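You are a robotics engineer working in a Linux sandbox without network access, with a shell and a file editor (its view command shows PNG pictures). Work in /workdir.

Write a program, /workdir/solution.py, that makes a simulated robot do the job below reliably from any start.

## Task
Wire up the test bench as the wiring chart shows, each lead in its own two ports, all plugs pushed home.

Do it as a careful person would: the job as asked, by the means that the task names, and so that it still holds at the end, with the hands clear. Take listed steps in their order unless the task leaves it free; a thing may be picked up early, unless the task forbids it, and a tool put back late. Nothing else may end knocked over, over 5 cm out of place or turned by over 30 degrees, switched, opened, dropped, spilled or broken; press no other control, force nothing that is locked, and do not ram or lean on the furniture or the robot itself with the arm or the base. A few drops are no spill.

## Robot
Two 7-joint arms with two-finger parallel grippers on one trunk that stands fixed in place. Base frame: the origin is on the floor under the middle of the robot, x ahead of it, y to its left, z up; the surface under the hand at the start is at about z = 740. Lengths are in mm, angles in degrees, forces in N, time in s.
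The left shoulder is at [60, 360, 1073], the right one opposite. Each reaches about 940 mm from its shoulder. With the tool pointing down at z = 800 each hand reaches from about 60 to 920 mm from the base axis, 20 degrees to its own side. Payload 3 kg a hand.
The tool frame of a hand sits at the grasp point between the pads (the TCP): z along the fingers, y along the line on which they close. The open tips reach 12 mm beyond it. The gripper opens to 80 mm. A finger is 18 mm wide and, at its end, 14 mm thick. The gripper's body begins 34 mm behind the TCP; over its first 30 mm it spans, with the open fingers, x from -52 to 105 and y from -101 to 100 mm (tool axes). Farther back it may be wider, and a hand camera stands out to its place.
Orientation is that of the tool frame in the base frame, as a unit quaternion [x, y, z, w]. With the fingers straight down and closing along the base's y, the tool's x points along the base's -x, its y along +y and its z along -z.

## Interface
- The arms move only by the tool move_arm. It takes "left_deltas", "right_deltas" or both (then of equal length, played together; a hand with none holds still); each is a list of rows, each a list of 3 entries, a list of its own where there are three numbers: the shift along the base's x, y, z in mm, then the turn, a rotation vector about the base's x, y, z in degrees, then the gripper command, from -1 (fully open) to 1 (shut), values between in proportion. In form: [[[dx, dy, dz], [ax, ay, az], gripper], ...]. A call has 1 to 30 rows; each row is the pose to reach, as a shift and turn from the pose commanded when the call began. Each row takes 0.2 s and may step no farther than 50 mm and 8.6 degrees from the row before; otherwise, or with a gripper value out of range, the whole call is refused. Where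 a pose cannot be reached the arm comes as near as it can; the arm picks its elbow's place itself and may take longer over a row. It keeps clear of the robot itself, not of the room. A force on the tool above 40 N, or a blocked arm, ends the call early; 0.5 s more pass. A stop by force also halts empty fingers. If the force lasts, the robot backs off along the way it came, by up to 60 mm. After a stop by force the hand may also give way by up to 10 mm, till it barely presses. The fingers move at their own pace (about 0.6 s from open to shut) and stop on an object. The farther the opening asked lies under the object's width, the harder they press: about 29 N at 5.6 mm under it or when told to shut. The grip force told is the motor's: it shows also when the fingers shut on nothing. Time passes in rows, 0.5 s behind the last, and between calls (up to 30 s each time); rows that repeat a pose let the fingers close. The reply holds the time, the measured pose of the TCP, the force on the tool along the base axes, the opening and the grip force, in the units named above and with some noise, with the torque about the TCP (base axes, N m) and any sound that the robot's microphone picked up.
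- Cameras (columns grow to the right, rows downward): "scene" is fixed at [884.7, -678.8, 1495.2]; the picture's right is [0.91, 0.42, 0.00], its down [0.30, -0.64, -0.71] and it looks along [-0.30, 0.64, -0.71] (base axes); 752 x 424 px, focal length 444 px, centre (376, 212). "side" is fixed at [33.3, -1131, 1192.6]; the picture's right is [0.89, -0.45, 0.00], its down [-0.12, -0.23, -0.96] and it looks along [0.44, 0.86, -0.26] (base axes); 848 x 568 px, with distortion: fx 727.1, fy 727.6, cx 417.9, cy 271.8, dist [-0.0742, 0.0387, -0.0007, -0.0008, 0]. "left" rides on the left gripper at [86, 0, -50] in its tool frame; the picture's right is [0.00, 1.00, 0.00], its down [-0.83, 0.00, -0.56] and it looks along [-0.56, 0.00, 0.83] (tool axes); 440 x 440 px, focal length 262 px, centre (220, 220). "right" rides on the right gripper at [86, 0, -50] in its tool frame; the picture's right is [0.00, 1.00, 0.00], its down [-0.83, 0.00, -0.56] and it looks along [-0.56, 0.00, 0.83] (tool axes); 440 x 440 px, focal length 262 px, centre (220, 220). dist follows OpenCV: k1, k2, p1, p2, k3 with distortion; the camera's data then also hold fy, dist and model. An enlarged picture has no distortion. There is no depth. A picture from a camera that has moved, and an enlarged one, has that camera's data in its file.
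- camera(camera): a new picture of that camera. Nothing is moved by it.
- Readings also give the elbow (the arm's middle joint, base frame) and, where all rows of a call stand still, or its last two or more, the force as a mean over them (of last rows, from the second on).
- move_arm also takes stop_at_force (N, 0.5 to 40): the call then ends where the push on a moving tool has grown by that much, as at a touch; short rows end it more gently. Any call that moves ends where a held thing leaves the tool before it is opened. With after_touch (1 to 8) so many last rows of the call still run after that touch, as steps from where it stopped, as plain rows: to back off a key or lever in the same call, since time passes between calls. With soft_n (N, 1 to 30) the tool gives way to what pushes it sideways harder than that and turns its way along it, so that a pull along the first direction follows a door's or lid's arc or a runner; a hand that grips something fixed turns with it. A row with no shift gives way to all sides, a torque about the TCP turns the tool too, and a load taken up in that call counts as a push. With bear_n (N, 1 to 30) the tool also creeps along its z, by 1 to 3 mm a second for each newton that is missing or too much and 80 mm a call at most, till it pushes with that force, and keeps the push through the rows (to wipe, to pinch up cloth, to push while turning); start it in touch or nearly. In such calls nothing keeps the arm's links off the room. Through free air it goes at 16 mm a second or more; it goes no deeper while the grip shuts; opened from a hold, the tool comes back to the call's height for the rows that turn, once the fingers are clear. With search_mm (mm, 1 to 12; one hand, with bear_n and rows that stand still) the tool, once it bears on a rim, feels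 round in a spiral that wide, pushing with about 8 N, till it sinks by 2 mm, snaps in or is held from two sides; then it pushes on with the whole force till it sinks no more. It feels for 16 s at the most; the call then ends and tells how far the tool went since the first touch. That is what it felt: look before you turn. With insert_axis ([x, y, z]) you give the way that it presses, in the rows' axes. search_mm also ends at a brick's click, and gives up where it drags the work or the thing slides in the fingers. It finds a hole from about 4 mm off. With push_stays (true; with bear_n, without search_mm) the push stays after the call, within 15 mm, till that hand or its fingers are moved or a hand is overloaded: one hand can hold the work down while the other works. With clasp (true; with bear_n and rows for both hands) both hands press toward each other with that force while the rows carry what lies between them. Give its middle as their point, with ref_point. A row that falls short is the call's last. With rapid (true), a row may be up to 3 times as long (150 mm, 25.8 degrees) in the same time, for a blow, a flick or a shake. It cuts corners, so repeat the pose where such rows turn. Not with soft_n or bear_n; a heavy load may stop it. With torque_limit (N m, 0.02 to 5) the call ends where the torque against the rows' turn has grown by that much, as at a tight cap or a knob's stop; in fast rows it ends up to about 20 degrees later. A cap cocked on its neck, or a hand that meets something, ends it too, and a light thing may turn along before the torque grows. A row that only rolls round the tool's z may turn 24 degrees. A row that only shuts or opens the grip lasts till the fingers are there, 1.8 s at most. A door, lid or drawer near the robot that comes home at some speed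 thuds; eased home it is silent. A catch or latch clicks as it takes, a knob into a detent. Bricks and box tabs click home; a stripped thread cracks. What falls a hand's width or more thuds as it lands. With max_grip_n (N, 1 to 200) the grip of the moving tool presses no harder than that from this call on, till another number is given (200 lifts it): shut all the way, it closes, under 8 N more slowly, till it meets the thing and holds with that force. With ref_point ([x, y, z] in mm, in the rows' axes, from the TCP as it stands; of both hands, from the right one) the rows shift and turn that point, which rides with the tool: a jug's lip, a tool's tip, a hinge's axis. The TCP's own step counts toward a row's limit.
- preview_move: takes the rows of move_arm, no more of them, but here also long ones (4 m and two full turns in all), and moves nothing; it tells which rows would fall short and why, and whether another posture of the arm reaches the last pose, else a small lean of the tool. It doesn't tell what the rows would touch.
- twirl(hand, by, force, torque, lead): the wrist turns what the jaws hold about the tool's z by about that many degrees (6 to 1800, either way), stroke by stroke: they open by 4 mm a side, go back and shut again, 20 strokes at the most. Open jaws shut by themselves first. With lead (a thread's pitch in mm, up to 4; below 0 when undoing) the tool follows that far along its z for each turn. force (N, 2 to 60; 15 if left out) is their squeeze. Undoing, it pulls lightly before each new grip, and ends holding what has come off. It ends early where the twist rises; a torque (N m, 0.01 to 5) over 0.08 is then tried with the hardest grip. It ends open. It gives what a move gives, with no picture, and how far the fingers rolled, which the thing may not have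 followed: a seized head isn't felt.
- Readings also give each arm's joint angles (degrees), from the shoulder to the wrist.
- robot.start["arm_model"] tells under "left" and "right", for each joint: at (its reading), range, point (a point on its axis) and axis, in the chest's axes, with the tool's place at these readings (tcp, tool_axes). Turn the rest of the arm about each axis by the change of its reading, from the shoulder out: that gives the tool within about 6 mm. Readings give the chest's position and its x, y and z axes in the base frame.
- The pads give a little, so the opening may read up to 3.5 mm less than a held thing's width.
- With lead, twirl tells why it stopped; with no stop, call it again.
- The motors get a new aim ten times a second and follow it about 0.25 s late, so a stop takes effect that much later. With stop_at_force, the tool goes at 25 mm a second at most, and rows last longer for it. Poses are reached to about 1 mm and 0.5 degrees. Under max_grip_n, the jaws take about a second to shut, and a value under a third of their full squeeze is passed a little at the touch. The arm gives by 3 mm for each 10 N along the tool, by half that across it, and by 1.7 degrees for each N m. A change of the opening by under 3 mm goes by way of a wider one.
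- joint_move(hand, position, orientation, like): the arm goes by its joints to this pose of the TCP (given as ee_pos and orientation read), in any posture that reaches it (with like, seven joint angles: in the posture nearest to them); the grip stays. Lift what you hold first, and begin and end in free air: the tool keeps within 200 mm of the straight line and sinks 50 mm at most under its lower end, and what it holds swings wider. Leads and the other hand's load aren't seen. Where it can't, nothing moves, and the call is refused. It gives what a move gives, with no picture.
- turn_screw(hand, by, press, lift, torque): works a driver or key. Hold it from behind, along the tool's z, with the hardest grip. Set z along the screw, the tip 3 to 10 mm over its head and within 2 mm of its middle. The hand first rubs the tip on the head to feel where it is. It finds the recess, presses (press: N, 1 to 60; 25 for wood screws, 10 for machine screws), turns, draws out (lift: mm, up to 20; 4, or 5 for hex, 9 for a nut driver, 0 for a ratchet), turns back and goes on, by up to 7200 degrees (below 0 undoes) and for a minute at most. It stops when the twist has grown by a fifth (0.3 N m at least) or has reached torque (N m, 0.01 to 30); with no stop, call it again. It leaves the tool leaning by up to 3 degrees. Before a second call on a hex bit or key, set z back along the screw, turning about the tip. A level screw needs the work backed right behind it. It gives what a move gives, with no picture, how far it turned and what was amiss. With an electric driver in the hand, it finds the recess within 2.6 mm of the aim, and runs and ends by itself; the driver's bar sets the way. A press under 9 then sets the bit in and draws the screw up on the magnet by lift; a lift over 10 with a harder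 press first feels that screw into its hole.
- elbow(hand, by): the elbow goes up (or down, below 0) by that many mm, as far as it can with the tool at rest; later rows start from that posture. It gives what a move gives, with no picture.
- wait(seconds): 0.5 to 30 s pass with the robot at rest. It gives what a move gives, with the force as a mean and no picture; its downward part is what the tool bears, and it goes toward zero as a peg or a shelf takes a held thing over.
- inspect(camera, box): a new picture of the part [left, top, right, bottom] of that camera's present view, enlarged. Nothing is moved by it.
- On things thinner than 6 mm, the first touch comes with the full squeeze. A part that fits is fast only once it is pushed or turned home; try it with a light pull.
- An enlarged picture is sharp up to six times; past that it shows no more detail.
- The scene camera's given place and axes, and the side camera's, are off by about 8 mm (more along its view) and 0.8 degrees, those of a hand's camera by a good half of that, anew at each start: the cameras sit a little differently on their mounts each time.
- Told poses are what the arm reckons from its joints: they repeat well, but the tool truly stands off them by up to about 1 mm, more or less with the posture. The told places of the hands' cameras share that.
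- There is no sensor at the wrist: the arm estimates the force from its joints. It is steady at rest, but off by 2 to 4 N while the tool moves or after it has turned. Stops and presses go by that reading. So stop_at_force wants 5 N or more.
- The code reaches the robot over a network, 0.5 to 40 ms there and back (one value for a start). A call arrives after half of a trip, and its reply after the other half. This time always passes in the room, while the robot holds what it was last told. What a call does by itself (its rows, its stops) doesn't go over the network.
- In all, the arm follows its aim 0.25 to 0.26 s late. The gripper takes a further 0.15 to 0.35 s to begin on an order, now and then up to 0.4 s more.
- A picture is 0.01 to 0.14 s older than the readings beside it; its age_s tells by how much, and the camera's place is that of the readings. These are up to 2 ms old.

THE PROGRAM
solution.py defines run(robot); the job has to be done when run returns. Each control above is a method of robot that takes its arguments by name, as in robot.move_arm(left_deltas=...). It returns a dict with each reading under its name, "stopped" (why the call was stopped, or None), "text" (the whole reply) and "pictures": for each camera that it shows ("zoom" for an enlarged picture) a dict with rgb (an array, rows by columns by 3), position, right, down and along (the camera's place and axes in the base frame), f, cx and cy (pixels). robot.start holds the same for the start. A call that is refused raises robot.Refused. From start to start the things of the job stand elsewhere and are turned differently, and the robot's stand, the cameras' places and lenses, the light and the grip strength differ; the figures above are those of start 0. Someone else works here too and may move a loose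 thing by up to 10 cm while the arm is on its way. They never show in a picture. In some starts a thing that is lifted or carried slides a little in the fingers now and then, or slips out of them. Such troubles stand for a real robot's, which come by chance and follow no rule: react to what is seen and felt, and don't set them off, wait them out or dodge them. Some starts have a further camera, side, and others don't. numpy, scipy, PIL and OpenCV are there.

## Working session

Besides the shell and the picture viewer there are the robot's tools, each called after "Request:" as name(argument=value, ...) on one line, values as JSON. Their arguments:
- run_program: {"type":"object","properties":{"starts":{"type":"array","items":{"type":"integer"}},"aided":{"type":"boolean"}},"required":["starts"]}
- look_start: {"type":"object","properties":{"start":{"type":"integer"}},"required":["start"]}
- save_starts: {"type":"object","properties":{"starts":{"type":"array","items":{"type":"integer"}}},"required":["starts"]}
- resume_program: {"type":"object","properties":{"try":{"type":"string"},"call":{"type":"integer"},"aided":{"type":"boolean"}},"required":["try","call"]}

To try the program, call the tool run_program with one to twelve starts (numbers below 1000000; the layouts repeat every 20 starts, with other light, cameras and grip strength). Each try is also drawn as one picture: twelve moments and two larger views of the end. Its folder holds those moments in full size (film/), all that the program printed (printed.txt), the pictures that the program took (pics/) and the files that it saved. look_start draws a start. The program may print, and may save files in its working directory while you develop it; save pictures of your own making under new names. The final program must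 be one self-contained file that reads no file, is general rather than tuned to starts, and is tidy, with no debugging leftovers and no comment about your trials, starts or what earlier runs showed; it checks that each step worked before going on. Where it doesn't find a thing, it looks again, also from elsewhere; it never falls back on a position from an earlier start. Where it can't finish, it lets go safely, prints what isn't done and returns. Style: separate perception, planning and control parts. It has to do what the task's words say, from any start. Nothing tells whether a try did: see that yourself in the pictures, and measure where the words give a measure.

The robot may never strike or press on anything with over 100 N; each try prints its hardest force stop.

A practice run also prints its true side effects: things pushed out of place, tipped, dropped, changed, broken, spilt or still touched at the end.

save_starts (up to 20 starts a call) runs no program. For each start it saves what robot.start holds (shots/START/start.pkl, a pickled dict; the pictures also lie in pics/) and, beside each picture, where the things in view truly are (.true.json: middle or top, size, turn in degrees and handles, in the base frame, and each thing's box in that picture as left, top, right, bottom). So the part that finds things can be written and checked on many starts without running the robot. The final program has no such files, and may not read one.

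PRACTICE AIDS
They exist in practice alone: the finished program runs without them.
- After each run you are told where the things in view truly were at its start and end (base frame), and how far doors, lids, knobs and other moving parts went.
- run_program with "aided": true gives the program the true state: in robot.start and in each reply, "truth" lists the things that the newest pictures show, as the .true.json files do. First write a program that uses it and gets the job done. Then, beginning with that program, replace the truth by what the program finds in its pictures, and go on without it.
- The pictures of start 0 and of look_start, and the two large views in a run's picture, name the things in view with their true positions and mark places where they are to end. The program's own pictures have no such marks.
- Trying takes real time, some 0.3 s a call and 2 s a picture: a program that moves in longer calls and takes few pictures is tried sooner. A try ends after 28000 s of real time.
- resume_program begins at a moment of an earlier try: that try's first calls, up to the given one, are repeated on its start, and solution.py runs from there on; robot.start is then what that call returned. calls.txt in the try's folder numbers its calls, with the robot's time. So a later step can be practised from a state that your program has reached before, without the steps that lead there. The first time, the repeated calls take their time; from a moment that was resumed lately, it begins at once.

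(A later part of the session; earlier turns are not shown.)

Request:
run_program(starts=[143,145,156,163,165,176,147,148,157,150,146,153])

```text
start 143: the program ran to its end; ended at 678 s after 369 calls; force stops 0; side effects: none; picture: runs/024_start143/film.png
truly, at the start (base frame, mm): black lead middle [502.0, 455.0, 743.0]; black plug middle [614.0, 502.0, 745.0], turned -79.0 degrees; black plug middle [623.0, 451.0, 745.0], turned -79.0 degrees; red lead middle [568.0, 302.0, 743.0]; red plug middle [685.0, 336.0, 745.0], turned -86.0 degrees; red plug middle [688.0, 284.0, 745.0], turned -86.0 degrees; blue lead middle [523.0, 174.0, 743.0]; blue plug middle [638.0, 207.0, 745.0], turned -87.0 degrees; blue plug middle [644.0, 156.0, 746.0], turned -90.0 degrees; yellow lead middle [534.0, 144.0, 743.0]; yellow plug middle [659.0, 114.0, 745.0], turned -110.0 degrees; yellow plug middle [622.0, 71.0, 745.0], turned -117.0 degrees; white lead middle [520.0, -15.0, 742.0]; white plug middle [637.0, 1.0, 744.0], turned -95.0 degrees; white plug middle [633.0, -51.0, 743.0], turned -95.0 degrees; green lead middle [459.0, -186.0, 743.0]
truly, at the end (base frame, mm): black lead middle [592.0, 410.0, 754.0]; black plug middle [708.0, 470.0, 770.0], turned -90.0 degrees; black plug middle [707.0, 338.0, 770.0], turned -90.0 degrees; red lead middle [591.0, 368.0, 755.0]; red plug middle [708.0, 430.0, 770.0], turned -90.0 degrees; red plug middle [707.0, 300.0, 770.0], turned -90.0 degrees; blue lead middle [656.0, 127.0, 773.0]; blue plug middle [708.0, 240.0, 770.0], turned -90.0 degrees; blue plug middle [730.0, 116.0, 783.0], turned 79.0 degrees; yellow lead middle [665.0, 87.0, 772.0]; yellow plug middle [708.0, 202.0, 770.0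], turned -90.0 degrees; yellow plug middle [729.0, 84.0, 783.0], turned 100.0 degrees; white lead middle [595.0, -85.0, 754.0]; white plug middle [706.0, -2.0, 770.0], turned -90.0 degrees; white plug middle [707.0, -169.0, 768.0], turned -90.0 degrees; green lead middle [598.0, -138.0, 754.0]
RESULT filled 14 attempts 20 real1535

start 145: the program ran to its end; ended at 736 s after 409 calls; force stops 0; side effects: none; picture: runs/024_start145/film.png
truly, at the start (base frame, mm): black lead middle [469.0, 226.0, 744.0]; black plug middle [566.0, 294.0, 745.0], turned -70.0 degrees; black plug middle [592.0, 247.0, 746.0], turned -69.0 degrees; red lead middle [502.0, 211.0, 744.0]; red plug middle [629.0, 191.0, 745.0], turned -108.0 degrees; red plug middle [600.0, 155.0, 745.0], turned -107.0 degrees; blue lead middle [522.0, 107.0, 743.0]; blue plug middle [643.0, 95.0, 745.0], turned -109.0 degrees; blue plug middle [626.0, 46.0, 745.0], turned -111.0 degrees; yellow lead middle [500.0, -95.0, 744.0]; yellow plug middle [604.0, -29.0, 745.0], turned -69.0 degrees; yellow plug middle [619.0, -81.0, 745.0], turned -68.0 degrees; white lead middle [556.0, -145.0, 742.0]; white plug middle [671.0, -118.0, 744.0], turned -89.0 degrees; white plug middle [672.0, -170.0, 743.0], turned -89.0 degrees; green lead middle [525.0, -334.0, 742.0]
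truly, at the end (base frame, mm): black lead middle [592.0, 261.0, 754.0]; black plug middle [708.0, 320.0, 770.0], turned -90.0 degrees; black plug middle [707.0, 188.0, 770.0], turned -90.0 degrees; red lead middle [591.0, 210.0, 755.0]; red plug middle [708.0, 280.0, 770.0], turned -90.0 degrees; red plug middle [707.0, 150.0, 770.0], turned -90.0 degrees; blue lead middle [655.0, -23.0, 772.0]; blue plug middle [708.0, 90.0, 770.0], turned -90.0 degrees; blue plug middle [729.0, -34.0, 783.0], turned 82.0 degrees; yellow lead middle [663.0, -63.0, 771.0]; yellow plug middle [707.0, 52.0, 770.0], turned -90.0 degrees; yellow plug middle [729.0, -66.0, 783.0], turned 84.0 degrees; white lead middle [595.0, -240.0, 756.0]; white plug middle [705.0, -152.0, 770.0], turned -90.0 degrees; white plug middle [707.0, -320.0, 769.0], turned -90.0 degrees; green lead middle [598.0, -288.0, 753.0]
RESULT filled 14 attempts 23 real1634

start 156: the program ran to its end; ended at 612 s after 323 calls; force stops 0; side effects: none; picture: runs/024_start156/film.png
truly, at the start (base frame, mm): black lead middle [500.0, 257.0, 743.0]; black plug middle [623.0, 257.0, 745.0], turned -103.0 degrees; black plug middle [609.0, 207.0, 745.0], turned -102.0 degrees; red lead middle [499.0, 186.0, 743.0]; red plug middle [611.0, 140.0, 745.0], turned -124.0 degrees; red plug middle [582.0, 96.0, 745.0], turned -124.0 degrees; blue lead middle [489.0, -3.0, 744.0]; blue plug middle [610.0, 22.0, 745.0], turned -90.0 degrees; blue plug middle [605.0, -31.0, 745.0], turned -88.0 degrees; yellow lead middle [543.0, -81.0, 743.0]; yellow plug middle [664.0, -85.0, 745.0], turned -104.0 degrees; yellow plug middle [652.0, -135.0, 745.0], turned -104.0 degrees; white lead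 middle [446.0, -273.0, 743.0]; white plug middle [549.0, -216.0, 744.0], turned -79.0 degrees; white plug middle [565.0, -268.0, 743.0], turned -72.0 degrees; green lead middle [441.0, -288.0, 743.0]
truly, at the end (base frame, mm): black lead middle [592.0, 208.0, 754.0]; black plug middle [707.0, 270.0, 770.0], turned -90.0 degrees; black plug middle [707.0, 138.0, 770.0], turned -90.0 degrees; red lead middle [591.0, 168.0, 755.0]; red plug middle [708.0, 230.0, 770.0], turned -90.0 degrees; red plug middle [707.0, 100.0, 770.0], turned -90.0 degrees; blue lead middle [655.0, -73.0, 772.0]; blue plug middle [707.0, 40.0, 770.0], turned -90.0 degrees; blue plug middle [729.0, -84.0, 783.0], turned 84.0 degrees; yellow lead middle [663.0, -113.0, 772.0]; yellow plug middle [707.0, 2.0, 770.0], turned -90.0 degrees; yellow plug middle [729.0, -116.0, 783.0], turned 101.0 degrees; white lead middle [595.0, -283.0, 753.0]; white plug middle [705.0, -202.0, 770.0], turned -90.0 degrees; white plug middle [707.0, -369.0, 769.0], turned -90.0 degrees; green lead middle [598.0, -337.0, 754.0]
RESULT filled 14 attempts 17 real1417

start 163: the program ran to its end; ended at 643 s after 345 calls; force stops 0; side effects: none; picture: runs/024_start163/film.png
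truly, at the start (base frame, mm): black lead middle [502.0, 455.0, 743.0]; black plug middle [614.0, 502.0, 745.0], turned -79.0 degrees; black plug middle [623.0, 451.0, 745.0], turned -79.0 degrees; red lead middle [568.0, 302.0, 743.0]; red plug middle [684.0, 336.0, 745.0], turned -86.0 degrees; red plug middle [688.0, 284.0, 745.0], turned -86.0 degrees; blue lead middle [523.0, 175.0, 743.0]; blue plug middle [638.0, 207.0, 745.0], turned -87.0 degrees; blue plug middle [644.0, 156.0, 746.0], turned -90.0 degrees; yellow lead middle [534.0, 144.0, 743.0]; yellow plug middle [659.0, 114.0, 745.0], turned -110.0 degrees; yellow plug middle [622.0, 71.0, 745.0], turned -117.0 degrees; white lead middle [520.0, -15.0, 742.0]; white plug middle [637.0, 1.0, 744.0], turned -95.0 degrees; white plug middle [633.0, -51.0, 743.0], turned -95.0 degrees; green lead middle [459.0, -186.0, 743.0]
truly, at the end (base frame, mm): black lead middle [591.0, 408.0, 755.0]; black plug middle [707.0, 470.0, 770.0], turned -90.0 degrees; black plug middle [707.0, 338.0, 770.0], turned -90.0 degrees; red lead middle [591.0, 364.0, 754.0]; red plug middle [707.0, 430.0, 770.0], turned -90.0 degrees; red plug middle [707.0, 300.0, 770.0], turned -90.0 degrees; blue lead middle [656.0, 127.0, 772.0]; blue plug middle [707.0, 240.0, 770.0], turned -90.0 degrees; blue plug middle [730.0, 116.0, 783.0], turned 80.0 degrees; yellow lead middle [666.0, 86.0, 771.0]; yellow plug middle [707.0, 202.0, 770.0], turned -90.0 degrees; yellow plug middle [729.0, 84.0, 783.0], turned 101.0 degrees; white lead middle [595.0, -83.0, 755.0]; white plug middle [706.0, -2.0, 770.0], turned -90.0 degrees; white plug middle [707.0, -169.0, 769.0], turned -90.0 degrees; green lead middle [598.0, -143.0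, 754.0]
RESULT filled 14 attempts 18 real1432

start 165: the program ran to its end; ended at 612 s after 332 calls; force stops 0; side effects: none; picture: runs/024_start165/film.png
truly, at the start (base frame, mm): black lead middle [469.0, 226.0, 744.0]; black plug middle [566.0, 294.0, 745.0], turned -70.0 degrees; black plug middle [592.0, 247.0, 746.0], turned -69.0 degrees; red lead middle [502.0, 211.0, 744.0]; red plug middle [629.0, 191.0, 745.0], turned -108.0 degrees; red plug middle [600.0, 155.0, 745.0], turned -107.0 degrees; blue lead middle [522.0, 107.0, 743.0]; blue plug middle [643.0, 95.0, 745.0], turned -109.0 degrees; blue plug middle [626.0, 46.0, 745.0], turned -111.0 degrees; yellow lead middle [500.0, -95.0, 744.0]; yellow plug middle [604.0, -29.0, 745.0], turned -69.0 degrees; yellow plug middle [619.0, -81.0, 745.0], turned -68.0 degrees; white lead middle [556.0, -145.0, 742.0]; white plug middle [671.0, -118.0, 744.0], turned -89.0 degrees; white plug middle [672.0, -170.0, 743.0], turned -89.0 degrees; green lead middle [525.0, -334.0, 742.0]
truly, at the end (base frame, mm): black lead middle [592.0, 261.0, 753.0]; black plug middle [707.0, 320.0, 770.0], turned -90.0 degrees; black plug middle [708.0, 188.0, 770.0], turned -90.0 degrees; red lead middle [591.0, 212.0, 754.0]; red plug middle [708.0, 280.0, 770.0], turned -90.0 degrees; red plug middle [707.0, 150.0, 770.0], turned -90.0 degrees; blue lead middle [656.0, -23.0, 772.0]; blue plug middle [707.0, 90.0, 770.0], turned -90.0 degrees; blue plug middle [730.0, -34.0, 783.0], turned 89.0 degrees; yellow lead middle [664.0, -63.0, 772.0]; yellow plug middle [707.0, 52.0, 770.0], turned -90.0 degrees; yellow plug middle [730.0, -66.0, 783.0], turned 88.0 degrees; white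 lead middle [595.0, -239.0, 755.0]; white plug middle [705.0, -152.0, 770.0], turned -90.0 degrees; white plug middle [707.0, -320.0, 769.0], turned -90.0 degrees; green lead middle [598.0, -288.0, 754.0]
RESULT filled 14 attempts 17 real1346

start 176: the program ran to its end; ended at 601 s after 323 calls; force stops 0; side effects: none; picture: runs/024_start176/film.png
truly, at the start (base frame, mm): black lead middle [500.0, 257.0, 743.0]; black plug middle [623.0, 257.0, 745.0], turned -103.0 degrees; black plug middle [609.0, 207.0, 745.0], turned -102.0 degrees; red lead middle [499.0, 186.0, 743.0]; red plug middle [611.0, 140.0, 745.0], turned -124.0 degrees; red plug middle [582.0, 96.0, 745.0], turned -124.0 degrees; blue lead middle [489.0, -3.0, 744.0]; blue plug middle [610.0, 22.0, 745.0], turned -90.0 degrees; blue plug middle [605.0, -31.0, 745.0], turned -88.0 degrees; yellow lead middle [543.0, -81.0, 743.0]; yellow plug middle [664.0, -85.0, 745.0], turned -104.0 degrees; yellow plug middle [652.0, -135.0, 745.0], turned -104.0 degrees; white lead middle [446.0, -273.0, 743.0]; white plug middle [549.0, -216.0, 744.0], turned -79.0 degrees; white plug middle [565.0, -268.0, 743.0], turned -72.0 degrees; green lead middle [441.0, -288.0, 743.0]
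truly, at the end (base frame, mm): black lead middle [592.0, 209.0, 754.0]; black plug middle [708.0, 270.0, 770.0], turned -90.0 degrees; black plug middle [707.0, 138.0, 770.0], turned -90.0 degrees; red lead middle [591.0, 169.0, 755.0]; red plug middle [707.0, 230.0, 770.0], turned -91.0 degrees; red plug middle [707.0, 100.0, 770.0], turned -90.0 degrees; blue lead middle [657.0, -74.0, 772.0]; blue plug middle [707.0, 40.0, 770.0], turned -90.0 degrees; blue plug middle [729.0, -84.0, 783.0], turned 90.0 degrees; yellow lead middle [666.0, -114.0, 772.0]; yellow plug middle [707.0, 2.0, 770.0], turned -90.0 degrees; yellow plug middle [729.0, -116.0, 783.0], turned 98.0 degrees; white lead middle [595.0, -289.0, 754.0]; white plug middle [705.0, -202.0, 770.0], turned -90.0 degrees; white plug middle [707.0, -369.0, 769.0], turned -90.0 degrees; green lead middle [598.0, -334.0, 754.0]
RESULT filled 14 attempts 17 real1344

start 147: the program ran to its end; ended at 664 s after 370 calls; force stops 0; side effects: none; picture: runs/024_start147/film.png
truly, at the start (base frame, mm): black lead middle [590.0, 327.0, 743.0]; black plug middle [689.0, 367.0, 745.0], turned -59.0 degrees; black plug middle [715.0, 323.0, 745.0], turned -59.0 degrees; red lead middle [540.0, 253.0, 743.0]; red plug middle [661.0, 269.0, 745.0], turned -95.0 degrees; red plug middle [656.0, 217.0, 745.0], turned -95.0 degrees; blue lead middle [548.0, 126.0, 743.0]; blue plug middle [663.0, 165.0, 745.0], turned -84.0 degrees; blue plug middle [669.0, 113.0, 745.0], turned -84.0 degrees; yellow lead middle [498.0, 59.0, 744.0]; yellow plug middle [620.0, 52.0, 745.0], turned -105.0 degrees; yellow plug middle [605.0, 3.0, 745.0], turned -106.0 degrees; white lead middle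 [603.0, -31.0, 742.0]; white plug middle [681.0, 60.0, 744.0], turned -94.0 degrees; white plug middle [680.0, 8.0, 743.0], turned -94.0 degrees; green lead middle [581.0, -197.0, 742.0]
truly, at the end (base frame, mm): black lead middle [599.0, 384.0, 754.0]; black plug middle [708.0, 420.0, 770.0], turned -90.0 degrees; black plug middle [708.0, 288.0, 770.0], turned -90.0 degrees; red lead middle [591.0, 319.0, 755.0]; red plug middle [708.0, 380.0, 770.0], turned -90.0 degrees; red plug middle [708.0, 250.0, 770.0], turned -90.0 degrees; blue lead middle [669.0, 72.0, 767.0]; blue plug middle [708.0, 190.0, 770.0], turned -90.0 degrees; blue plug middle [730.0, 66.0, 783.0], turned 84.0 degrees; yellow lead middle [664.0, 37.0, 772.0]; yellow plug middle [707.0, 152.0, 770.0], turned -90.0 degrees; yellow plug middle [730.0, 34.0, 783.0], turned 87.0 degrees; white lead middle [606.0, -164.0, 757.0]; white plug middle [705.0, -52.0, 770.0], turned -90.0 degrees; white plug middle [707.0, -220.0, 769.0], turned -90.0 degrees; green lead middle [598.0, -190.0, 752.0]
RESULT filled 14 attempts 21 real1475

start 148: the program ran to its end; ended at 662 s after 349 calls; force stops 0; side effects: none; picture: runs/024_start148/film.png
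truly, at the start (base frame, mm): black lead middle [470.0, 449.0, 744.0]; black plug middle [602.0, 456.0, 745.0], turned -94.0 degrees; black plug middle [572.0, 403.0, 745.0], turned -99.0 degrees; red lead middle [478.0, 363.0, 743.0]; red plug middle [599.0, 365.0, 745.0], turned -101.0 degrees; red plug middle [589.0, 315.0, 745.0], turned -103.0 degrees; blue lead middle [524.0, 137.0, 743.0]; blue plug middle [629.0, 197.0, 745.0], turned -73.0 degrees; blue plug middle [645.0, 148.0, 745.0], turned -73.0 degrees; yellow lead middle [488.0, 56.0, 743.0]; yellow plug middle [575.0, 133.0, 745.0], turned -53.0 degrees; yellow plug middle [606.0, 92.0, 745.0], turned -53.0 degrees; white lead middle [388.0, -50.0, 742.0]; white plug middle [499.0, -11.0, 744.0], turned -84.0 degrees; white plug middle [506.0, -63.0, 743.0], turned -84.0 degrees; green lead middle [541.0, -225.0, 743.0]
truly, at the end (base frame, mm): black lead middle [541.0, 404.0, 755.0]; black plug middle [656.0, 470.0, 770.0], turned -90.0 degrees; black plug middle [658.0, 338.0, 770.0], turned -90.0 degrees; red lead middle [541.0, 358.0, 754.0]; red plug middle [657.0, 430.0, 770.0], turned -91.0 degrees; red plug middle [658.0, 300.0, 770.0], turned -90.0 degrees; blue lead middle [614.0, 124.0, 775.0]; blue plug middle [658.0, 240.0, 770.0], turned -90.0 degrees; blue plug middle [680.0, 116.0, 783.0], turned 83.0 degrees; yellow lead middle [593.0, 106.0, 771.0]; yellow plug middle [657.0, 202.0, 770.0], turned -90.0 degrees; yellow plug middle [679.0, 84.0, 783.0], turned 89.0 degrees; white lead middle [545.0, -80.0, 754.0]; white plug middle [655.0, -2.0, 770.0], turned -90.0 degrees; white plug middle [657.0, -169.0, 769.0], turned -90.0 degrees; green lead middle [548.0, -141.0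, 755.0]
RESULT filled 14 attempts 18 real1512

start 157: the program ran to its end; ended at 746 s after 384 calls; force stops 0; side effects: none; picture: runs/024_start157/film.png
truly, at the start (base frame, mm): black lead middle [459.0, 294.0, 743.0]; black plug middle [556.0, 361.0, 745.0], turned -70.0 degrees; black plug middle [582.0, 314.0, 745.0], turned -69.0 degrees; red lead middle [448.0, 253.0, 744.0]; red plug middle [569.0, 260.0, 745.0], turned -95.0 degrees; red plug middle [561.0, 210.0, 745.0], turned -98.0 degrees; blue lead middle [459.0, 60.0, 744.0]; blue plug middle [547.0, 144.0, 745.0], turned -59.0 degrees; blue plug middle [573.0, 99.0, 745.0], turned -58.0 degrees; yellow lead middle [527.0, 59.0, 747.0]; yellow plug middle [642.0, 99.0, 745.0], turned -84.0 degrees; yellow plug middle [647.0, 47.0, 745.0], turned -84.0 degrees; white lead middle [491.0, 5.0, 742.0]; white plug middle [610.0, 1.0, 744.0], turned -105.0 degrees; white plug middle [596.0, -49.0, 743.0], turned -103.0 degrees; green lead middle [479.0, -251.0, 743.0]
truly, at the end (base frame, mm): black lead middle [541.0, 301.0, 755.0]; black plug middle [657.0, 370.0, 770.0], turned -90.0 degrees; black plug middle [658.0, 238.0, 770.0], turned -90.0 degrees; red lead middle [541.0, 261.0, 754.0]; red plug middle [658.0, 330.0, 770.0], turned -90.0 degrees; red plug middle [658.0, 200.0, 770.0], turned -90.0 degrees; blue lead middle [595.0, 36.0, 777.0]; blue plug middle [658.0, 140.0, 770.0], turned -90.0 degrees; blue plug middle [679.0, 16.0, 783.0], turned 87.0 degrees; yellow lead middle [607.0, 26.0, 770.0]; yellow plug middle [657.0, 102.0, 770.0], turned -90.0 degrees; yellow plug middle [679.0, -16.0, 783.0], turned -118.0 degrees; white lead middle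 [545.0, -188.0, 754.0]; white plug middle [655.0, -102.0, 770.0], turned -90.0 degrees; white plug middle [657.0, -270.0, 769.0], turned -90.0 degrees; green lead middle [549.0, -249.0, 754.0]
RESULT filled 14 attempts 20 real1808

start 150: the program ran to its end; ended at 610 s after 324 calls; force stops 0; side effects: none; picture: runs/024_start150/film.png
truly, at the start (base frame, mm): black lead middle [542.0, 439.0, 743.0]; black plug middle [652.0, 389.0, 745.0], turned -127.0 degrees; black plug middle [621.0, 347.0, 745.0], turned -127.0 degrees; red lead middle [559.0, 320.0, 743.0]; red plug middle [684.0, 307.0, 745.0], turned -122.0 degrees; red plug middle [657.0, 263.0, 745.0], turned -121.0 degrees; blue lead middle [486.0, 108.0, 743.0]; blue plug middle [592.0, 167.0, 745.0], turned -73.0 degrees; blue plug middle [607.0, 117.0, 745.0], turned -73.0 degrees; yellow lead middle [515.0, -28.0, 743.0]; yellow plug middle [614.0, 43.0, 745.0], turned -67.0 degrees; yellow plug middle [634.0, -5.0, 745.0], turned -67.0 degrees; white lead middle [492.0, -162.0, 742.0]; white plug middle [581.0, -84.0, 744.0], turned -62.0 degrees; white plug middle [606.0, -130.0, 743.0], turned -62.0 degrees; green lead middle [456.0, -236.0, 745.0]
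truly, at the end (base frame, mm): black lead middle [591.0, 358.0, 755.0]; black plug middle [707.0, 420.0, 770.0], turned -90.0 degrees; black plug middle [708.0, 288.0, 770.0], turned -90.0 degrees; red lead middle [592.0, 301.0, 754.0]; red plug middle [708.0, 380.0, 770.0], turned -90.0 degrees; red plug middle [708.0, 250.0, 770.0], turned -90.0 degrees; blue lead middle [655.0, 77.0, 772.0]; blue plug middle [708.0, 190.0, 770.0], turned -90.0 degrees; blue plug middle [729.0, 66.0, 783.0], turned 82.0 degrees; yellow lead middle [665.0, 36.0, 772.0]; yellow plug middle [707.0, 152.0, 770.0], turned -90.0 degrees; yellow plug middle [729.0, 34.0, 784.0], turned 100.0 degrees; white lead middle [595.0, -133.0, 754.0]; white plug middle [705.0, -52.0, 770.0], turned -90.0 degrees; white plug middle [707.0, -219.0, 769.0], turned -90.0 degrees; green lead middle [598.0, -188.0, 755.0]
RESULT filled 14 attempts 17 real1344

start 146: the program ran to its end; ended at 665 s after 365 calls; force stops 0; side effects: none; picture: runs/024_start146/film.png
truly, at the start (base frame, mm): black lead middle [467.0, 342.0, 743.0]; black plug middle [587.0, 361.0, 745.0], turned -93.0 degrees; black plug middle [584.0, 310.0, 745.0], turned -93.0 degrees; red lead middle [525.0, 238.0, 743.0]; red plug middle [643.0, 264.0, 745.0], turned -90.0 degrees; red plug middle [643.0, 213.0, 745.0], turned -90.0 degrees; blue lead middle [490.0, 74.0, 743.0]; blue plug middle [603.0, 102.0, 745.0], turned -80.0 degrees; blue plug middle [612.0, 51.0, 745.0], turned -80.0 degrees; yellow lead middle [411.0, 1.0, 743.0]; yellow plug middle [530.0, 23.0, 745.0], turned -92.0 degrees; yellow plug middle [529.0, -28.0, 745.0], turned -92.0 degrees; white lead middle [381.0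, -113.0, 742.0]; white plug middle [499.0, -101.0, 744.0], turned -97.0 degrees; white plug middle [493.0, -153.0, 743.0], turned -97.0 degrees; green lead middle [546.0, -225.0, 742.0]
truly, at the end (base frame, mm): black lead middle [541.0, 308.0, 755.0]; black plug middle [657.0, 370.0, 770.0], turned -90.0 degrees; black plug middle [657.0, 238.0, 770.0], turned -90.0 degrees; red lead middle [541.0, 262.0, 754.0]; red plug middle [657.0, 330.0, 770.0], turned -90.0 degrees; red plug middle [657.0, 200.0, 770.0], turned -90.0 degrees; blue lead middle [588.0, 51.0, 765.0]; blue plug middle [657.0, 140.0, 770.0], turned -90.0 degrees; blue plug middle [679.0, 16.0, 783.0], turned 82.0 degrees; yellow lead middle [602.0, -4.0, 771.0]; yellow plug middle [657.0, 102.0, 770.0], turned -90.0 degrees; yellow plug middle [679.0, -16.0, 783.0], turned 83.0 degrees; white lead middle [545.0, -183.0, 755.0]; white plug middle [655.0, -102.0, 770.0], turned -90.0 degrees; white plug middle [657.0, -269.0, 769.0], turned -90.0 degrees; green lead middle [548.0, -239.0, 755.0]
RESULT filled 14 attempts 20 real1517

start 153: the program ran to its end; ended at 623 s after 336 calls; force stops 0; side effects: none; picture: runs/024_start153/film.png
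truly, at the start (base frame, mm): black lead middle [354.0, 289.0, 743.0]; black plug middle [470.0, 326.0, 745.0], turned -81.0 degrees; black plug middle [473.0, 283.0, 745.0], turned -82.0 degrees; red lead middle [444.0, 313.0, 743.0]; red plug middle [565.0, 301.0, 745.0], turned -109.0 degrees; red plug middle [548.0, 251.0, 745.0], turned -108.0 degrees; blue lead middle [400.0, 158.0, 744.0]; blue plug middle [509.0, 211.0, 745.0], turned -77.0 degrees; blue plug middle [521.0, 160.0, 745.0], turned -76.0 degrees; yellow lead middle [455.0, 106.0, 743.0]; yellow plug middle [576.0, 110.0, 745.0], turned -100.0 degrees; yellow plug middle [567.0, 59.0, 745.0], turned -100.0 degrees; white lead middle [450.0, -235.0, 742.0]; white plug middle [529.0, -148.0, 744.0], turned -55.0 degrees; white plug middle [559.0, -190.0, 743.0], turned -55.0 degrees; green lead middle [372.0, -330.0, 743.0]
truly, at the end (base frame, mm): black lead middle [491.0, 308.0, 754.0]; black plug middle [607.0, 370.0, 770.0], turned -90.0 degrees; black plug middle [608.0, 238.0, 770.0], turned -90.0 degrees; red lead middle [491.0, 261.0, 755.0]; red plug middle [608.0, 330.0, 770.0], turned -90.0 degrees; red plug middle [607.0, 200.0, 770.0], turned -90.0 degrees; blue lead middle [560.0, 25.0, 771.0]; blue plug middle [608.0, 140.0, 770.0], turned -90.0 degrees; blue plug middle [629.0, 16.0, 783.0], turned 86.0 degrees; yellow lead middle [548.0, -1.0, 770.0]; yellow plug middle [608.0, 102.0, 770.0], turned -90.0 degrees; yellow plug middle [629.0, -16.0, 783.0], turned 86.0 degrees; white lead middle [495.0, -182.0, 753.0]; white plug middle [605.0, -102.0, 770.0], turned -90.0 degrees; white plug middle [607.0, -269.0, 769.0], turned -91.0 degrees; green lead middle [498.0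, -237.0, 755.0]
RESULT filled 14 attempts 18 real1492
```

```bash
cd /workdir && for s in 143 145 156 165 147 157 146 148; do echo "== $s"; python3 lg.py 024_start$s | cut -c1-200 | sed -E 's/( \|[0-9]+ short)?( \|m[0-9]+)+ \|[0-9]+ RESULT.*//' ; done; grep -c "False off" runs/024*/log.txt | tr '\n' ' '; grep -i -h "heard: \(pop\|thud\)\|left the tool" runs/024*/log.txt | cut -c1-200
```

```text
== 143
41:- 
60 IN- blaa 624,449 #0 PRE |19° s.88 |OK p0 l13 f0.8 w9.6 |laid 629,388
75:+ 92:IN- 109:IN+ 126:LO 
141 COM blua 643,157 #0 PRE |2° s.93 |OK p0 l13 f0.7 w9.6 |laid 530,74
154:HI 
169 COM blua 555,57 #1 PRE |-47° s.92 |OK p0 l13 f0.8 w10.0 |laid 559,147
182:C 198:1 
213 B grec 578,-174 #0 PRE |32° s.85 |OK p0 l13 f4.6 w11.5 |laid 578,-225
226:B 
241 2 grea 559,-124 #0 PRE |38° s.80 |OK p0 l13 f1.1 w15.2 |laid 600,-102
254:A 
269 3 oraa 689,-140 #0 PRE |7° s.84 |OK cable@658,-145 f0.6 w2.6 |laid 617,-131
282:2 297:3 312:V 
334 COM blua 576,138 #2 |-23° s.87 |OK l45 l19.0 f0.5 w10.0 |IN

== 145
41:- 
59 IN- blaa 594,244 #0 PRE |32° s.88 |OK p0 l13 f0.5 w9.6 |touch |laid 648,123
74 A whic 673,-170 #0 PRE |0° s.90 |OK p0 l21 f0.6 w11.2 |laid 607,-160
88 A whic 622,-161 #1 PRE |13° s.88 |OK p0 l13 f0.7 w11.2 |laid 565,-161
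101:2 117:B 132:3 147:C 
163 IN- blaa 651,124 #1 PRE |-19° s.71 |touch |no p0 l28 f8.2 w0.0
175 LO blua 642,95 #0 PRE |-19° s.89 |OK cable@606,107 f0.4 w2.0 |laid 511,104
188:+ 
206 IN- blaa 650,121 #2 |-24° s.81 |OK cable@544,171 f0.0 w2.4 |laid 548,263
223 IN- blaa 599,159 #3 |-62° s.84 |no p20 l28 f4.2 w0.9
234 IN- blaa 611,146 #4 |-60° s.83 |OK p0 l6 f0.8 w9.7 |laid 652,190
247:IN+ 262:LO 
277 COM blua 616,45 #0 PRE |9° s.89 |OK p0 l13 f1.1 w9.6 |laid 578,26
291:A 308:1 323:HI 339:V 360:COM 
379 IN- blaa 644,190 #5 |-11° s.81 |OK l40 l18.5 f1.3 w9.3 |IN |m398 |m400

== 156
41:- 
58 IN- blaa 606,204 #0 PRE |-6° s.88 |OK p0 l13 f1.2 w9.6 |laid 647,95
73:+ 90:IN- 105:IN+ 122:LO 137:HI 152:1 
168 2 grea 556,-316 #0 PRE |-28° s.86 |OK p0 l13 f1.0 w15.2 |laid 598,-306
181:2 196:A 211:B 226:3 241:C 
256 COM blua 608,-35 #0 PRE |-4° s.91 |OK p0 l13 f0.8 w9.6 |laid 558,-54
270:V 
290 COM blua 566,-64 #1 |-34° s.88 |OK l45 l19.0 f1.6 w10.0 |IN |m312 |m314

== 165
41:- 58:+ 73:IN+ 91:LO 
106 COM blua 624,45 #0 PRE |-13° s.93 |OK p0 l13 f0.6 w9.9 |laid 577,25
119:HI 
134 A whic 673,-170 #0 PRE |0° s.89 |OK p0 l21 f1.1 w11.2 |laid 609,-159
148:2 163:B 178:3 193:C 
208 IN- blaa 660,306 #0 |19° s.83 |OK p20 l28 f0.6 w9.9 |laid 627,241
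224:IN- 241:A 259:1 
274 V yela 622,-81 #0 |277 REFUSED joint_move it found no way there; nothing moved |-21° s.83 |282 short joint 5, 6 at its end (1 is at t |OK l45 l19.0 f1.3 w9.5 |IN
299 COM blua 584,12 #1 |-28° s.92 |OK l45 l19.0 f0.7 w9.5 |IN |m321 |m323

== 147
41:2 57:3 
72 C orac 711,-391 #0 |11° s.69 |no p0 l13.5 f6.2 w15.0
83 C orac 711,-391 #1 awk |11° s.69 |no p0 l13 f6.2 w0.0
94 C orac 711,-391 #2 awk |11° s.69 |no p0 l28 f1.1 w0.0
104 C orac 711,-391 #3 awk |11° s.69 |OK cable@644,-338 f-0.1 w2.6 |laid 509,-311
119:B 
134 IN- blaa 716,319 #0 PRE |26° s.86 |OK cable@659,296 f0.0 w2.1 |laid 568,313
150 IN- blaa 716,319 #1 PRE |26° s.86
156:- 173:+ 190:IN- 205:IN+ 
222 V yela 602,4 #0 PRE |-17° s.88 |OK p0 l21 f0.9 w9.8 |laid 541,34
235:A 252:1 267:LO 283:HI 299:C 315:COM 
336 V yela 554,28 #1 |-47° s.87 |OK l45 l19.0 f1.2 w9.6 |IN

== 157
41 LO blua 545,143 #0 PRE |32° s.92 |OK p0 l13 f1.4 w9.5 |touch |laid 598,143
54:IN+ 69:IN- 87:+ 102:- 119:LO 
136 B grec 584,-307 #0 PRE |-19° s.83 |OK p0 l13 f3.7 w11.1 |laid 457,-348
150:3 165:2 180:C 
195 HI yela 640,99 #0 PRE |8° s.84 |OK p20 l28 f0.6 w9.2 |laid 526,118
209:A 225:B 240:1 
255 COM blua 577,96 #0 PRE |38° s.87 |OK p0 l13 f0.7 w9.7 |laid 528,36
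269:HI 
284 COM blua 535,33 #1 PRE |-32° s.92 |OK p0 l13 f1.1 w9.5 |laid 518,53
297 V yela 644,44 #0 |2° s.78 |OK l45 l22.0 f0.5 w10.0 |310 went[4.2, 0.3, -9] |314 went[-4.1, 4.0, -4] |FAIL [-19.5 -6.2 2.] w9.7 |laid 564,17
326 V yela 577,42 #1 |-45° s.84 |OK l45 l19.0 f1.3 w10.0 |340 went[-1.8, -0.2, -8] |IN
351 COM blua 524,42 #2 |-34° s.89 |OK l45 l19.0 f1.3 w9.5 |IN

== 146
41 IN- blaa 581,311 #0 PRE |-4° s.89 |OK p0 l13 f0.4 w9.9 |laid 568,240
54:IN+ 
69 HI yela 527,25 #0 PRE |0° s.92 |OK p0 l13 f4.2 w9.5 |laid 599,14
82:LO 97:- 115:+ 132:IN- 
147 2 grea 660,-263 #0 PRE |-34° s.67 |OK p20 l28 f1.5 w15.0 |laid 558,-245
164 A whic 498,-154 #0 PRE |-9° s.84 |OK p0 l13 f4.2 w11.2 |laid 527,-142
177 A whic 531,-142 #1 PRE |-4° s.89 |OK p0 l13 f0.8 w11.2 |laid 457,-142
190:3 
205 V yela 529,-31 #0 PRE |6° s.85 |OK p0 l13 f0.8 w9.9 |laid 489,-20
219:1 235:2 250:C 266:B 281:A 296:HI 312:COM 
332 V yela 501,-42 #1 |-54° s.86 |OK l45 l19.0 f1.3 w9.9 |IN

== 148
41:IN+ 
56 HI yela 572,131 #0 PRE |39° s.88 |OK p0 l13 f4.0 w9.7 |laid 568,211
69:LO 84:1 
100 2 grea 654,-184 #0 PRE |7° s.68 |OK p0 l21 f4.6 w15.1 |laid 590,-135
113:A 128:2 143:3 158:B 173:C 188:IN- 208:- 225:+ 242:HI 
259 COM blua 643,147 #0 PRE |17° s.86 |OK cable@594,153 f0.0 w2.5 |laid 473,147
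275:V 
295 COM blua 558,101 #1 |-62° s.91 |OK cable@526,153 f0.4 w2.3 |laid 438,115
312 COM blua 498,107 #2 |314 REFUSED joint_move it found no way there; nothing moved |-22° s.86 |OK l45 l19.0 f1.6 w10.1 |IN

runs/024_start143/log.txt:0 runs/024_start145/log.txt:0 runs/024_start146/log.txt:0 runs/024_start147/log.txt:0 runs/024_start148/log.txt:0 runs/024_start150/log.txt:0 runs/024_start153/log.txt:0 runs/024_start156/log.txt:0 runs/024_start157/log.txt:1 runs/024_start163/log.txt:0 runs/024_start165/log.txt:0 runs/024_start176/log.txt:0 
```

```bash
cd /workdir && ./build.sh final && awk 'length>120{print FILENAME":"FNR": "length}' parts/*.py; python3 -m pyflakes solution.py 2>&1 | head; python3 - <<'E'
import ast,re
s=open('/workdir/solution.py').read();t=ast.parse(s)
names=set()
for n in ast.walk(t):
    if isinstance(n,(ast.FunctionDef,ast.ClassDef)): names.add(n.name)
    if isinstance(n,(ast.Import,ast.ImportFrom)): names|={a.asname or a.name for a in n.names}
for n in t.body:
    if isinstance(n,ast.Assign):
        for x in ast.walk(n.targets[0]):
            if isinstance(x,ast.Name): names.add(x.id)
print('once:',[n for n in names if len(re.findall(r'\b'+n+r'\b',s))<2])
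for f in ast.walk(t):
    if isinstance(f,ast.FunctionDef):
        st={x.id for x in ast.walk(f) if isinstance(x,ast.Name) and isinstance(x.ctx,ast.Store)}|{a.arg for a in f.args.args}
        ld={x.id for x in ast.walk(f) if isinstance(x,ast.Name) and isinstance(x.ctx,ast.Load)}
        if st-ld-{'_','self'}: print(f.name,st-ld-{'_','self'})
E
cat parts/b_calib.py; sed -n '92,$p' parts/c_bench.py
```

```text
1854 solution.py
parts/d_plugs.py:49: 124
parts/f_plan.py:120: 130
parts/f_plan.py:261: 124
parts/f_plan.py:344: 122
parts/f_plan.py:371: 123
parts/f_plan.py:442: 121
parts/f_plan.py:529: 125
parts/f_plan.py:531: 121
parts/f_plan.py:552: 121
parts/f_plan.py:577: 122
parts/f_plan.py:592: 123
parts/h_job.py:188: 130
python3.13: No module named pyflakes
once: ['MAT', '__add__']
restrict {'share'}

# ----------------------------------------------------------------------------------------------
# Perception: a hand camera's place on its mount, from the outlines of the black finger pads
# ----------------------------------------------------------------------------------------------

# Each edge of a pad: its two ends (y counted from the pad's face) and its outward direction.
PAD_EDGES = np.array([
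    [[-8.42, 2.5, -5.63], [-8.42, 7.0, -5.75], [-0.6, 0.0, -0.8]],
    [[8.42, 2.5, 9.97], [8.42, 8.0, 10.09], [0.6, 0.0, 0.8]],
    [[8.77, 9.44, -3.27], [8.73, 9.43, 8.73], [0.0, 1.0, 0.0]],
    [[-6.47, 8.02, -5.92], [6.98, 8.05, -5.88], [0.0, 1.0, 0.0]]])
PAD_RANGE = 95.0


def pad_outline(width, count):
    """Points on the pads' edges, with each edge's direction and outward side (tool frame)."""
    points, along, outward = [], [], []
    for side, (first, last, out) in itertools.product((-1, 1), PAD_EDGES):
        mirror = vec(1, side, 1)
        points += list((np.linspace(first, last, count) + vec(0, width / 2, 0)) * mirror)
        along += [(last - first) * mirror] * count
        outward += [out * mirror] * count
    return np.array(points), np.array(along), np.array(outward)


def project_tool(picture, points, mount):
    axes = CAMERA_AXES @ Rotation.from_rotvec(mount[3:6], degrees=True).as_matrix()
    local = (points - CAMERA_AT - mount[:3]) @ axes
    return vec(picture["cx"], picture["cy"]) - 0.5 + picture["f"] * local[..., :2] / local[..., 2:]


def smooth_grey(picture):
    return cv2.GaussianBlur(picture["rgb"].astype(np.float32).mean(2), (0, 0), 0.8)


def rough_mount(shots):
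    """The camera shift, on a grid, that puts the pads' outline on dark-to-bright steps."""
    steps = np.arange(-22.5, 22.6, 1.5)
    shifts = np.array(list(itertools.product(steps, steps[6:-6], steps)))[:, None]
    score = -(shifts[:, 0] ** 2).sum(1) / 2500
    for picture, width in shots:
        points, _, outward = pad_outline(width, 3)
        level = np.log(smooth_grey(picture) + 10)
        inner, outer = (pick(level, project_tool(picture, points + gap * outward - shifts, np.zeros(6)))
                        for gap in (-1.4, 1.4))
        score += np.clip(outer - inner, -0.5, 0.5).mean(1) - 0.3 * inner.mean(1)
    return np.r_[shifts[score.argmax(), 0], 0, 0, 0]


def find_pad_edges(picture, width, mount, reach):
    """Outline points with the pixels where their edges truly lie, and the edges' normals."""
    points, along, outward = pad_outline(width, 10)
    pixels = project_tool(picture, points, mount)
    tangent = project_tool(picture, points + 0.01 * along, mount) - pixels
    normal = tangent[:, ::-1] * vec(-1, 1) / np.linalg.norm(tangent, axis=1)[:, None]
    normal *= np.sign(((project_tool(picture, points + outward, mount) - pixels) * normal).sum(1))[:, None]
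    span = reach * picture["f"] / PAD_RANGE + 1
    offsets = np.arange(-span, span, 0.1)
    profile = pick(smooth_grey(picture), pixels[:, None] + offsets[:, None] * normal[:, None])
    slope = ndimage.gaussian_filter1d(profile, 10, axis=1, order=1, mode="nearest")
    best = slope.argmax(1)
    seen = ((slope.max(1) > 0.24) & (best > 2) & (best < len(offsets) - 3)
            & (pixels > 3).all(1) & (pixels < picture["rgb"].shape[0] - 4).all(1))
    return points[seen], (pixels + offsets[best, None] * normal)[seen], normal[seen]


def fit_mount(shots):
    """The mount's error from (picture, opening) pairs, or None if the pads don't fit."""
    def misfit(state, edges):
        return np.concatenate([
            (((project_tool(picture, points, state) - pixels) * normal).sum(1) - state[6])
            * PAD_RANGE / picture["f"] for (picture, _), (points, pixels, normal) in zip(shots, edges)])

    state = np.r_[rough_mount(shots), 0.3]
    spread = vec(6, 4, 6, 0.3, 0.3, 0.3, 1)
    for reach in (2.0, 1.2, 0.8):
        edges = [find_pad_edges(picture, width, state, reach) for picture, width in shots]
        state = least_squares(lambda s: np.r_[misfit(s, edges) / 0.1, s / spread], state, loss="soft_l1").x
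    fitting = (np.abs(misfit(state, edges)) < 0.2).sum()
    return state[:6] if fitting > 48 * len(shots) else None

    """1 where the picture shows the room, 0 where it shows the hand."""
    area = np.ones(view.rgb.shape[:2], np.float32)
    half = view.width / 2
    pieces = [corners((-52, -104, -55), (24, 104, -32))]
    for side in (-1, 1):
        pad = corners((-10, half - 1, -5), (10.5, half + 16, 13.5))
        stem = np.r_[corners((-11, half + 6, -6), (12, half + 18, -2)),
                     corners((-16, half + 12, -36), (16, half + 42, -30))]
        pieces += [pad * vec(1, side, 1), stem * vec(1, side, 1)]
    for piece in pieces:
        fill_hull(area, view.project(piece @ view.tool.T + view.tcp), 0)
    return area


def face_grid(device, step, margin=(0, 0)):
    """Points that cover a device's face (device frame), with their two coordinates in it."""
    half, low, high = device.extent
    across, along = np.meshgrid(np.arange(-half - margin[1] * step, half + margin[1] * step + 1e-6, step),
                                np.arange(low - margin[0] * step, high + margin[0] * step + 1e-6, step))
    if device.plane == "front":
        return np.stack([0 * across, across, along], -1), across, along
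    return np.stack([along, across, 0 * across + device.plane], -1), across, along


def face_template(device, step):
    _, across, along = face_grid(device, step)
    canvas = np.zeros(across.shape + (3,), np.float32)
    for shape, colour, y, *size in device.paint:
        if shape == "rect":
            inside = np.minimum(size[0] - np.abs(across - y), np.minimum(along - size[1], size[2] - along))
        else:
            inside = size[1] - np.hypot(across - y, along - size[0])
        canvas += np.clip(inside / step + 0.5, 0, 1)[..., None] * (colour - canvas)
    return canvas


def band_pass(image, valid, step):
    def blur(sigma):
        weight = cv2.GaussianBlur(valid, (0, 0), sigma)[..., None]
        return cv2.GaussianBlur(image * valid[..., None], (0, 0), sigma) / np.maximum(weight, 1e-3)
    return ((blur(1.2) - blur(9.0 / step)) * valid[..., None]).astype(np.float32)


def match_device(view, device, guess, reach, step):
    """(score, frame) of the best match of a device's face within reach (x, y) of a guess."""
    margin = np.round(vec(*reach) / step).astype(int)
    points = guess.to_base(face_grid(device, step, margin)[0])
    valid = (view.sample(points, open_area(view)) > 0.99).astype(np.float32)
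    seen = band_pass(view.sample(points).astype(np.float32), valid, step)
    template = face_template(device, step)
    template = band_pass(template, np.ones(template.shape[:2], np.float32), step)
    energy = cv2.matchTemplate((seen ** 2).sum(2), np.ones(template.shape[:2], np.float32), cv2.TM_CCORR)
    score = (cv2.matchTemplate(seen, template, cv2.TM_CCORR)
             / np.sqrt((np.maximum(energy, 0) + template.size) * (template ** 2).sum()))
    peak = np.array(np.unravel_index(score.argmax(), score.shape))
    along, across = (peak - margin) * step
    port = np.mean([place for _, _, place in device.ports], axis=0)
    if device.plane != "front":
        return float(score.max()), Frame(guess.to_base((along, across, 0)), guess.yaw)
    ray = guess.to_base(port + (0, across, along)) - view.eye
    found = view.eye + ray * (port[2] - view.eye[2]) / ray[2]
    return float(score.max()), Frame(guess.origin + found - guess.to_base(port), guess.yaw)


def find_row(view):
    """The frame of the row of devices, from the meter's face; None if that isn't in view."""
    meter = next(device for device in DEVICES if device.name == "meter")
    ahead = view.eye + view.axes[:, 2] * (meter.plane - view.eye[2]) / view.axes[2, 2]
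    matches = [match_device(view, meter, Frame(ahead * vec(1, 1, 0), yaw), (300, 340), 2.0)
               for yaw in range(-12, 13, 3)]
    score, frame = max(matches, key=lambda match: match[0])
    matches = [match_device(view, meter, Frame(frame.origin, frame.yaw + change), (12, 12), 1.0)
               for change in np.arange(-2, 2.1, 0.5)]
    score, frame = max(matches, key=lambda match: match[0])
    return Frame(frame.to_base((0, -meter.row_y, 0)), frame.yaw) if score > 0.55 else None
```

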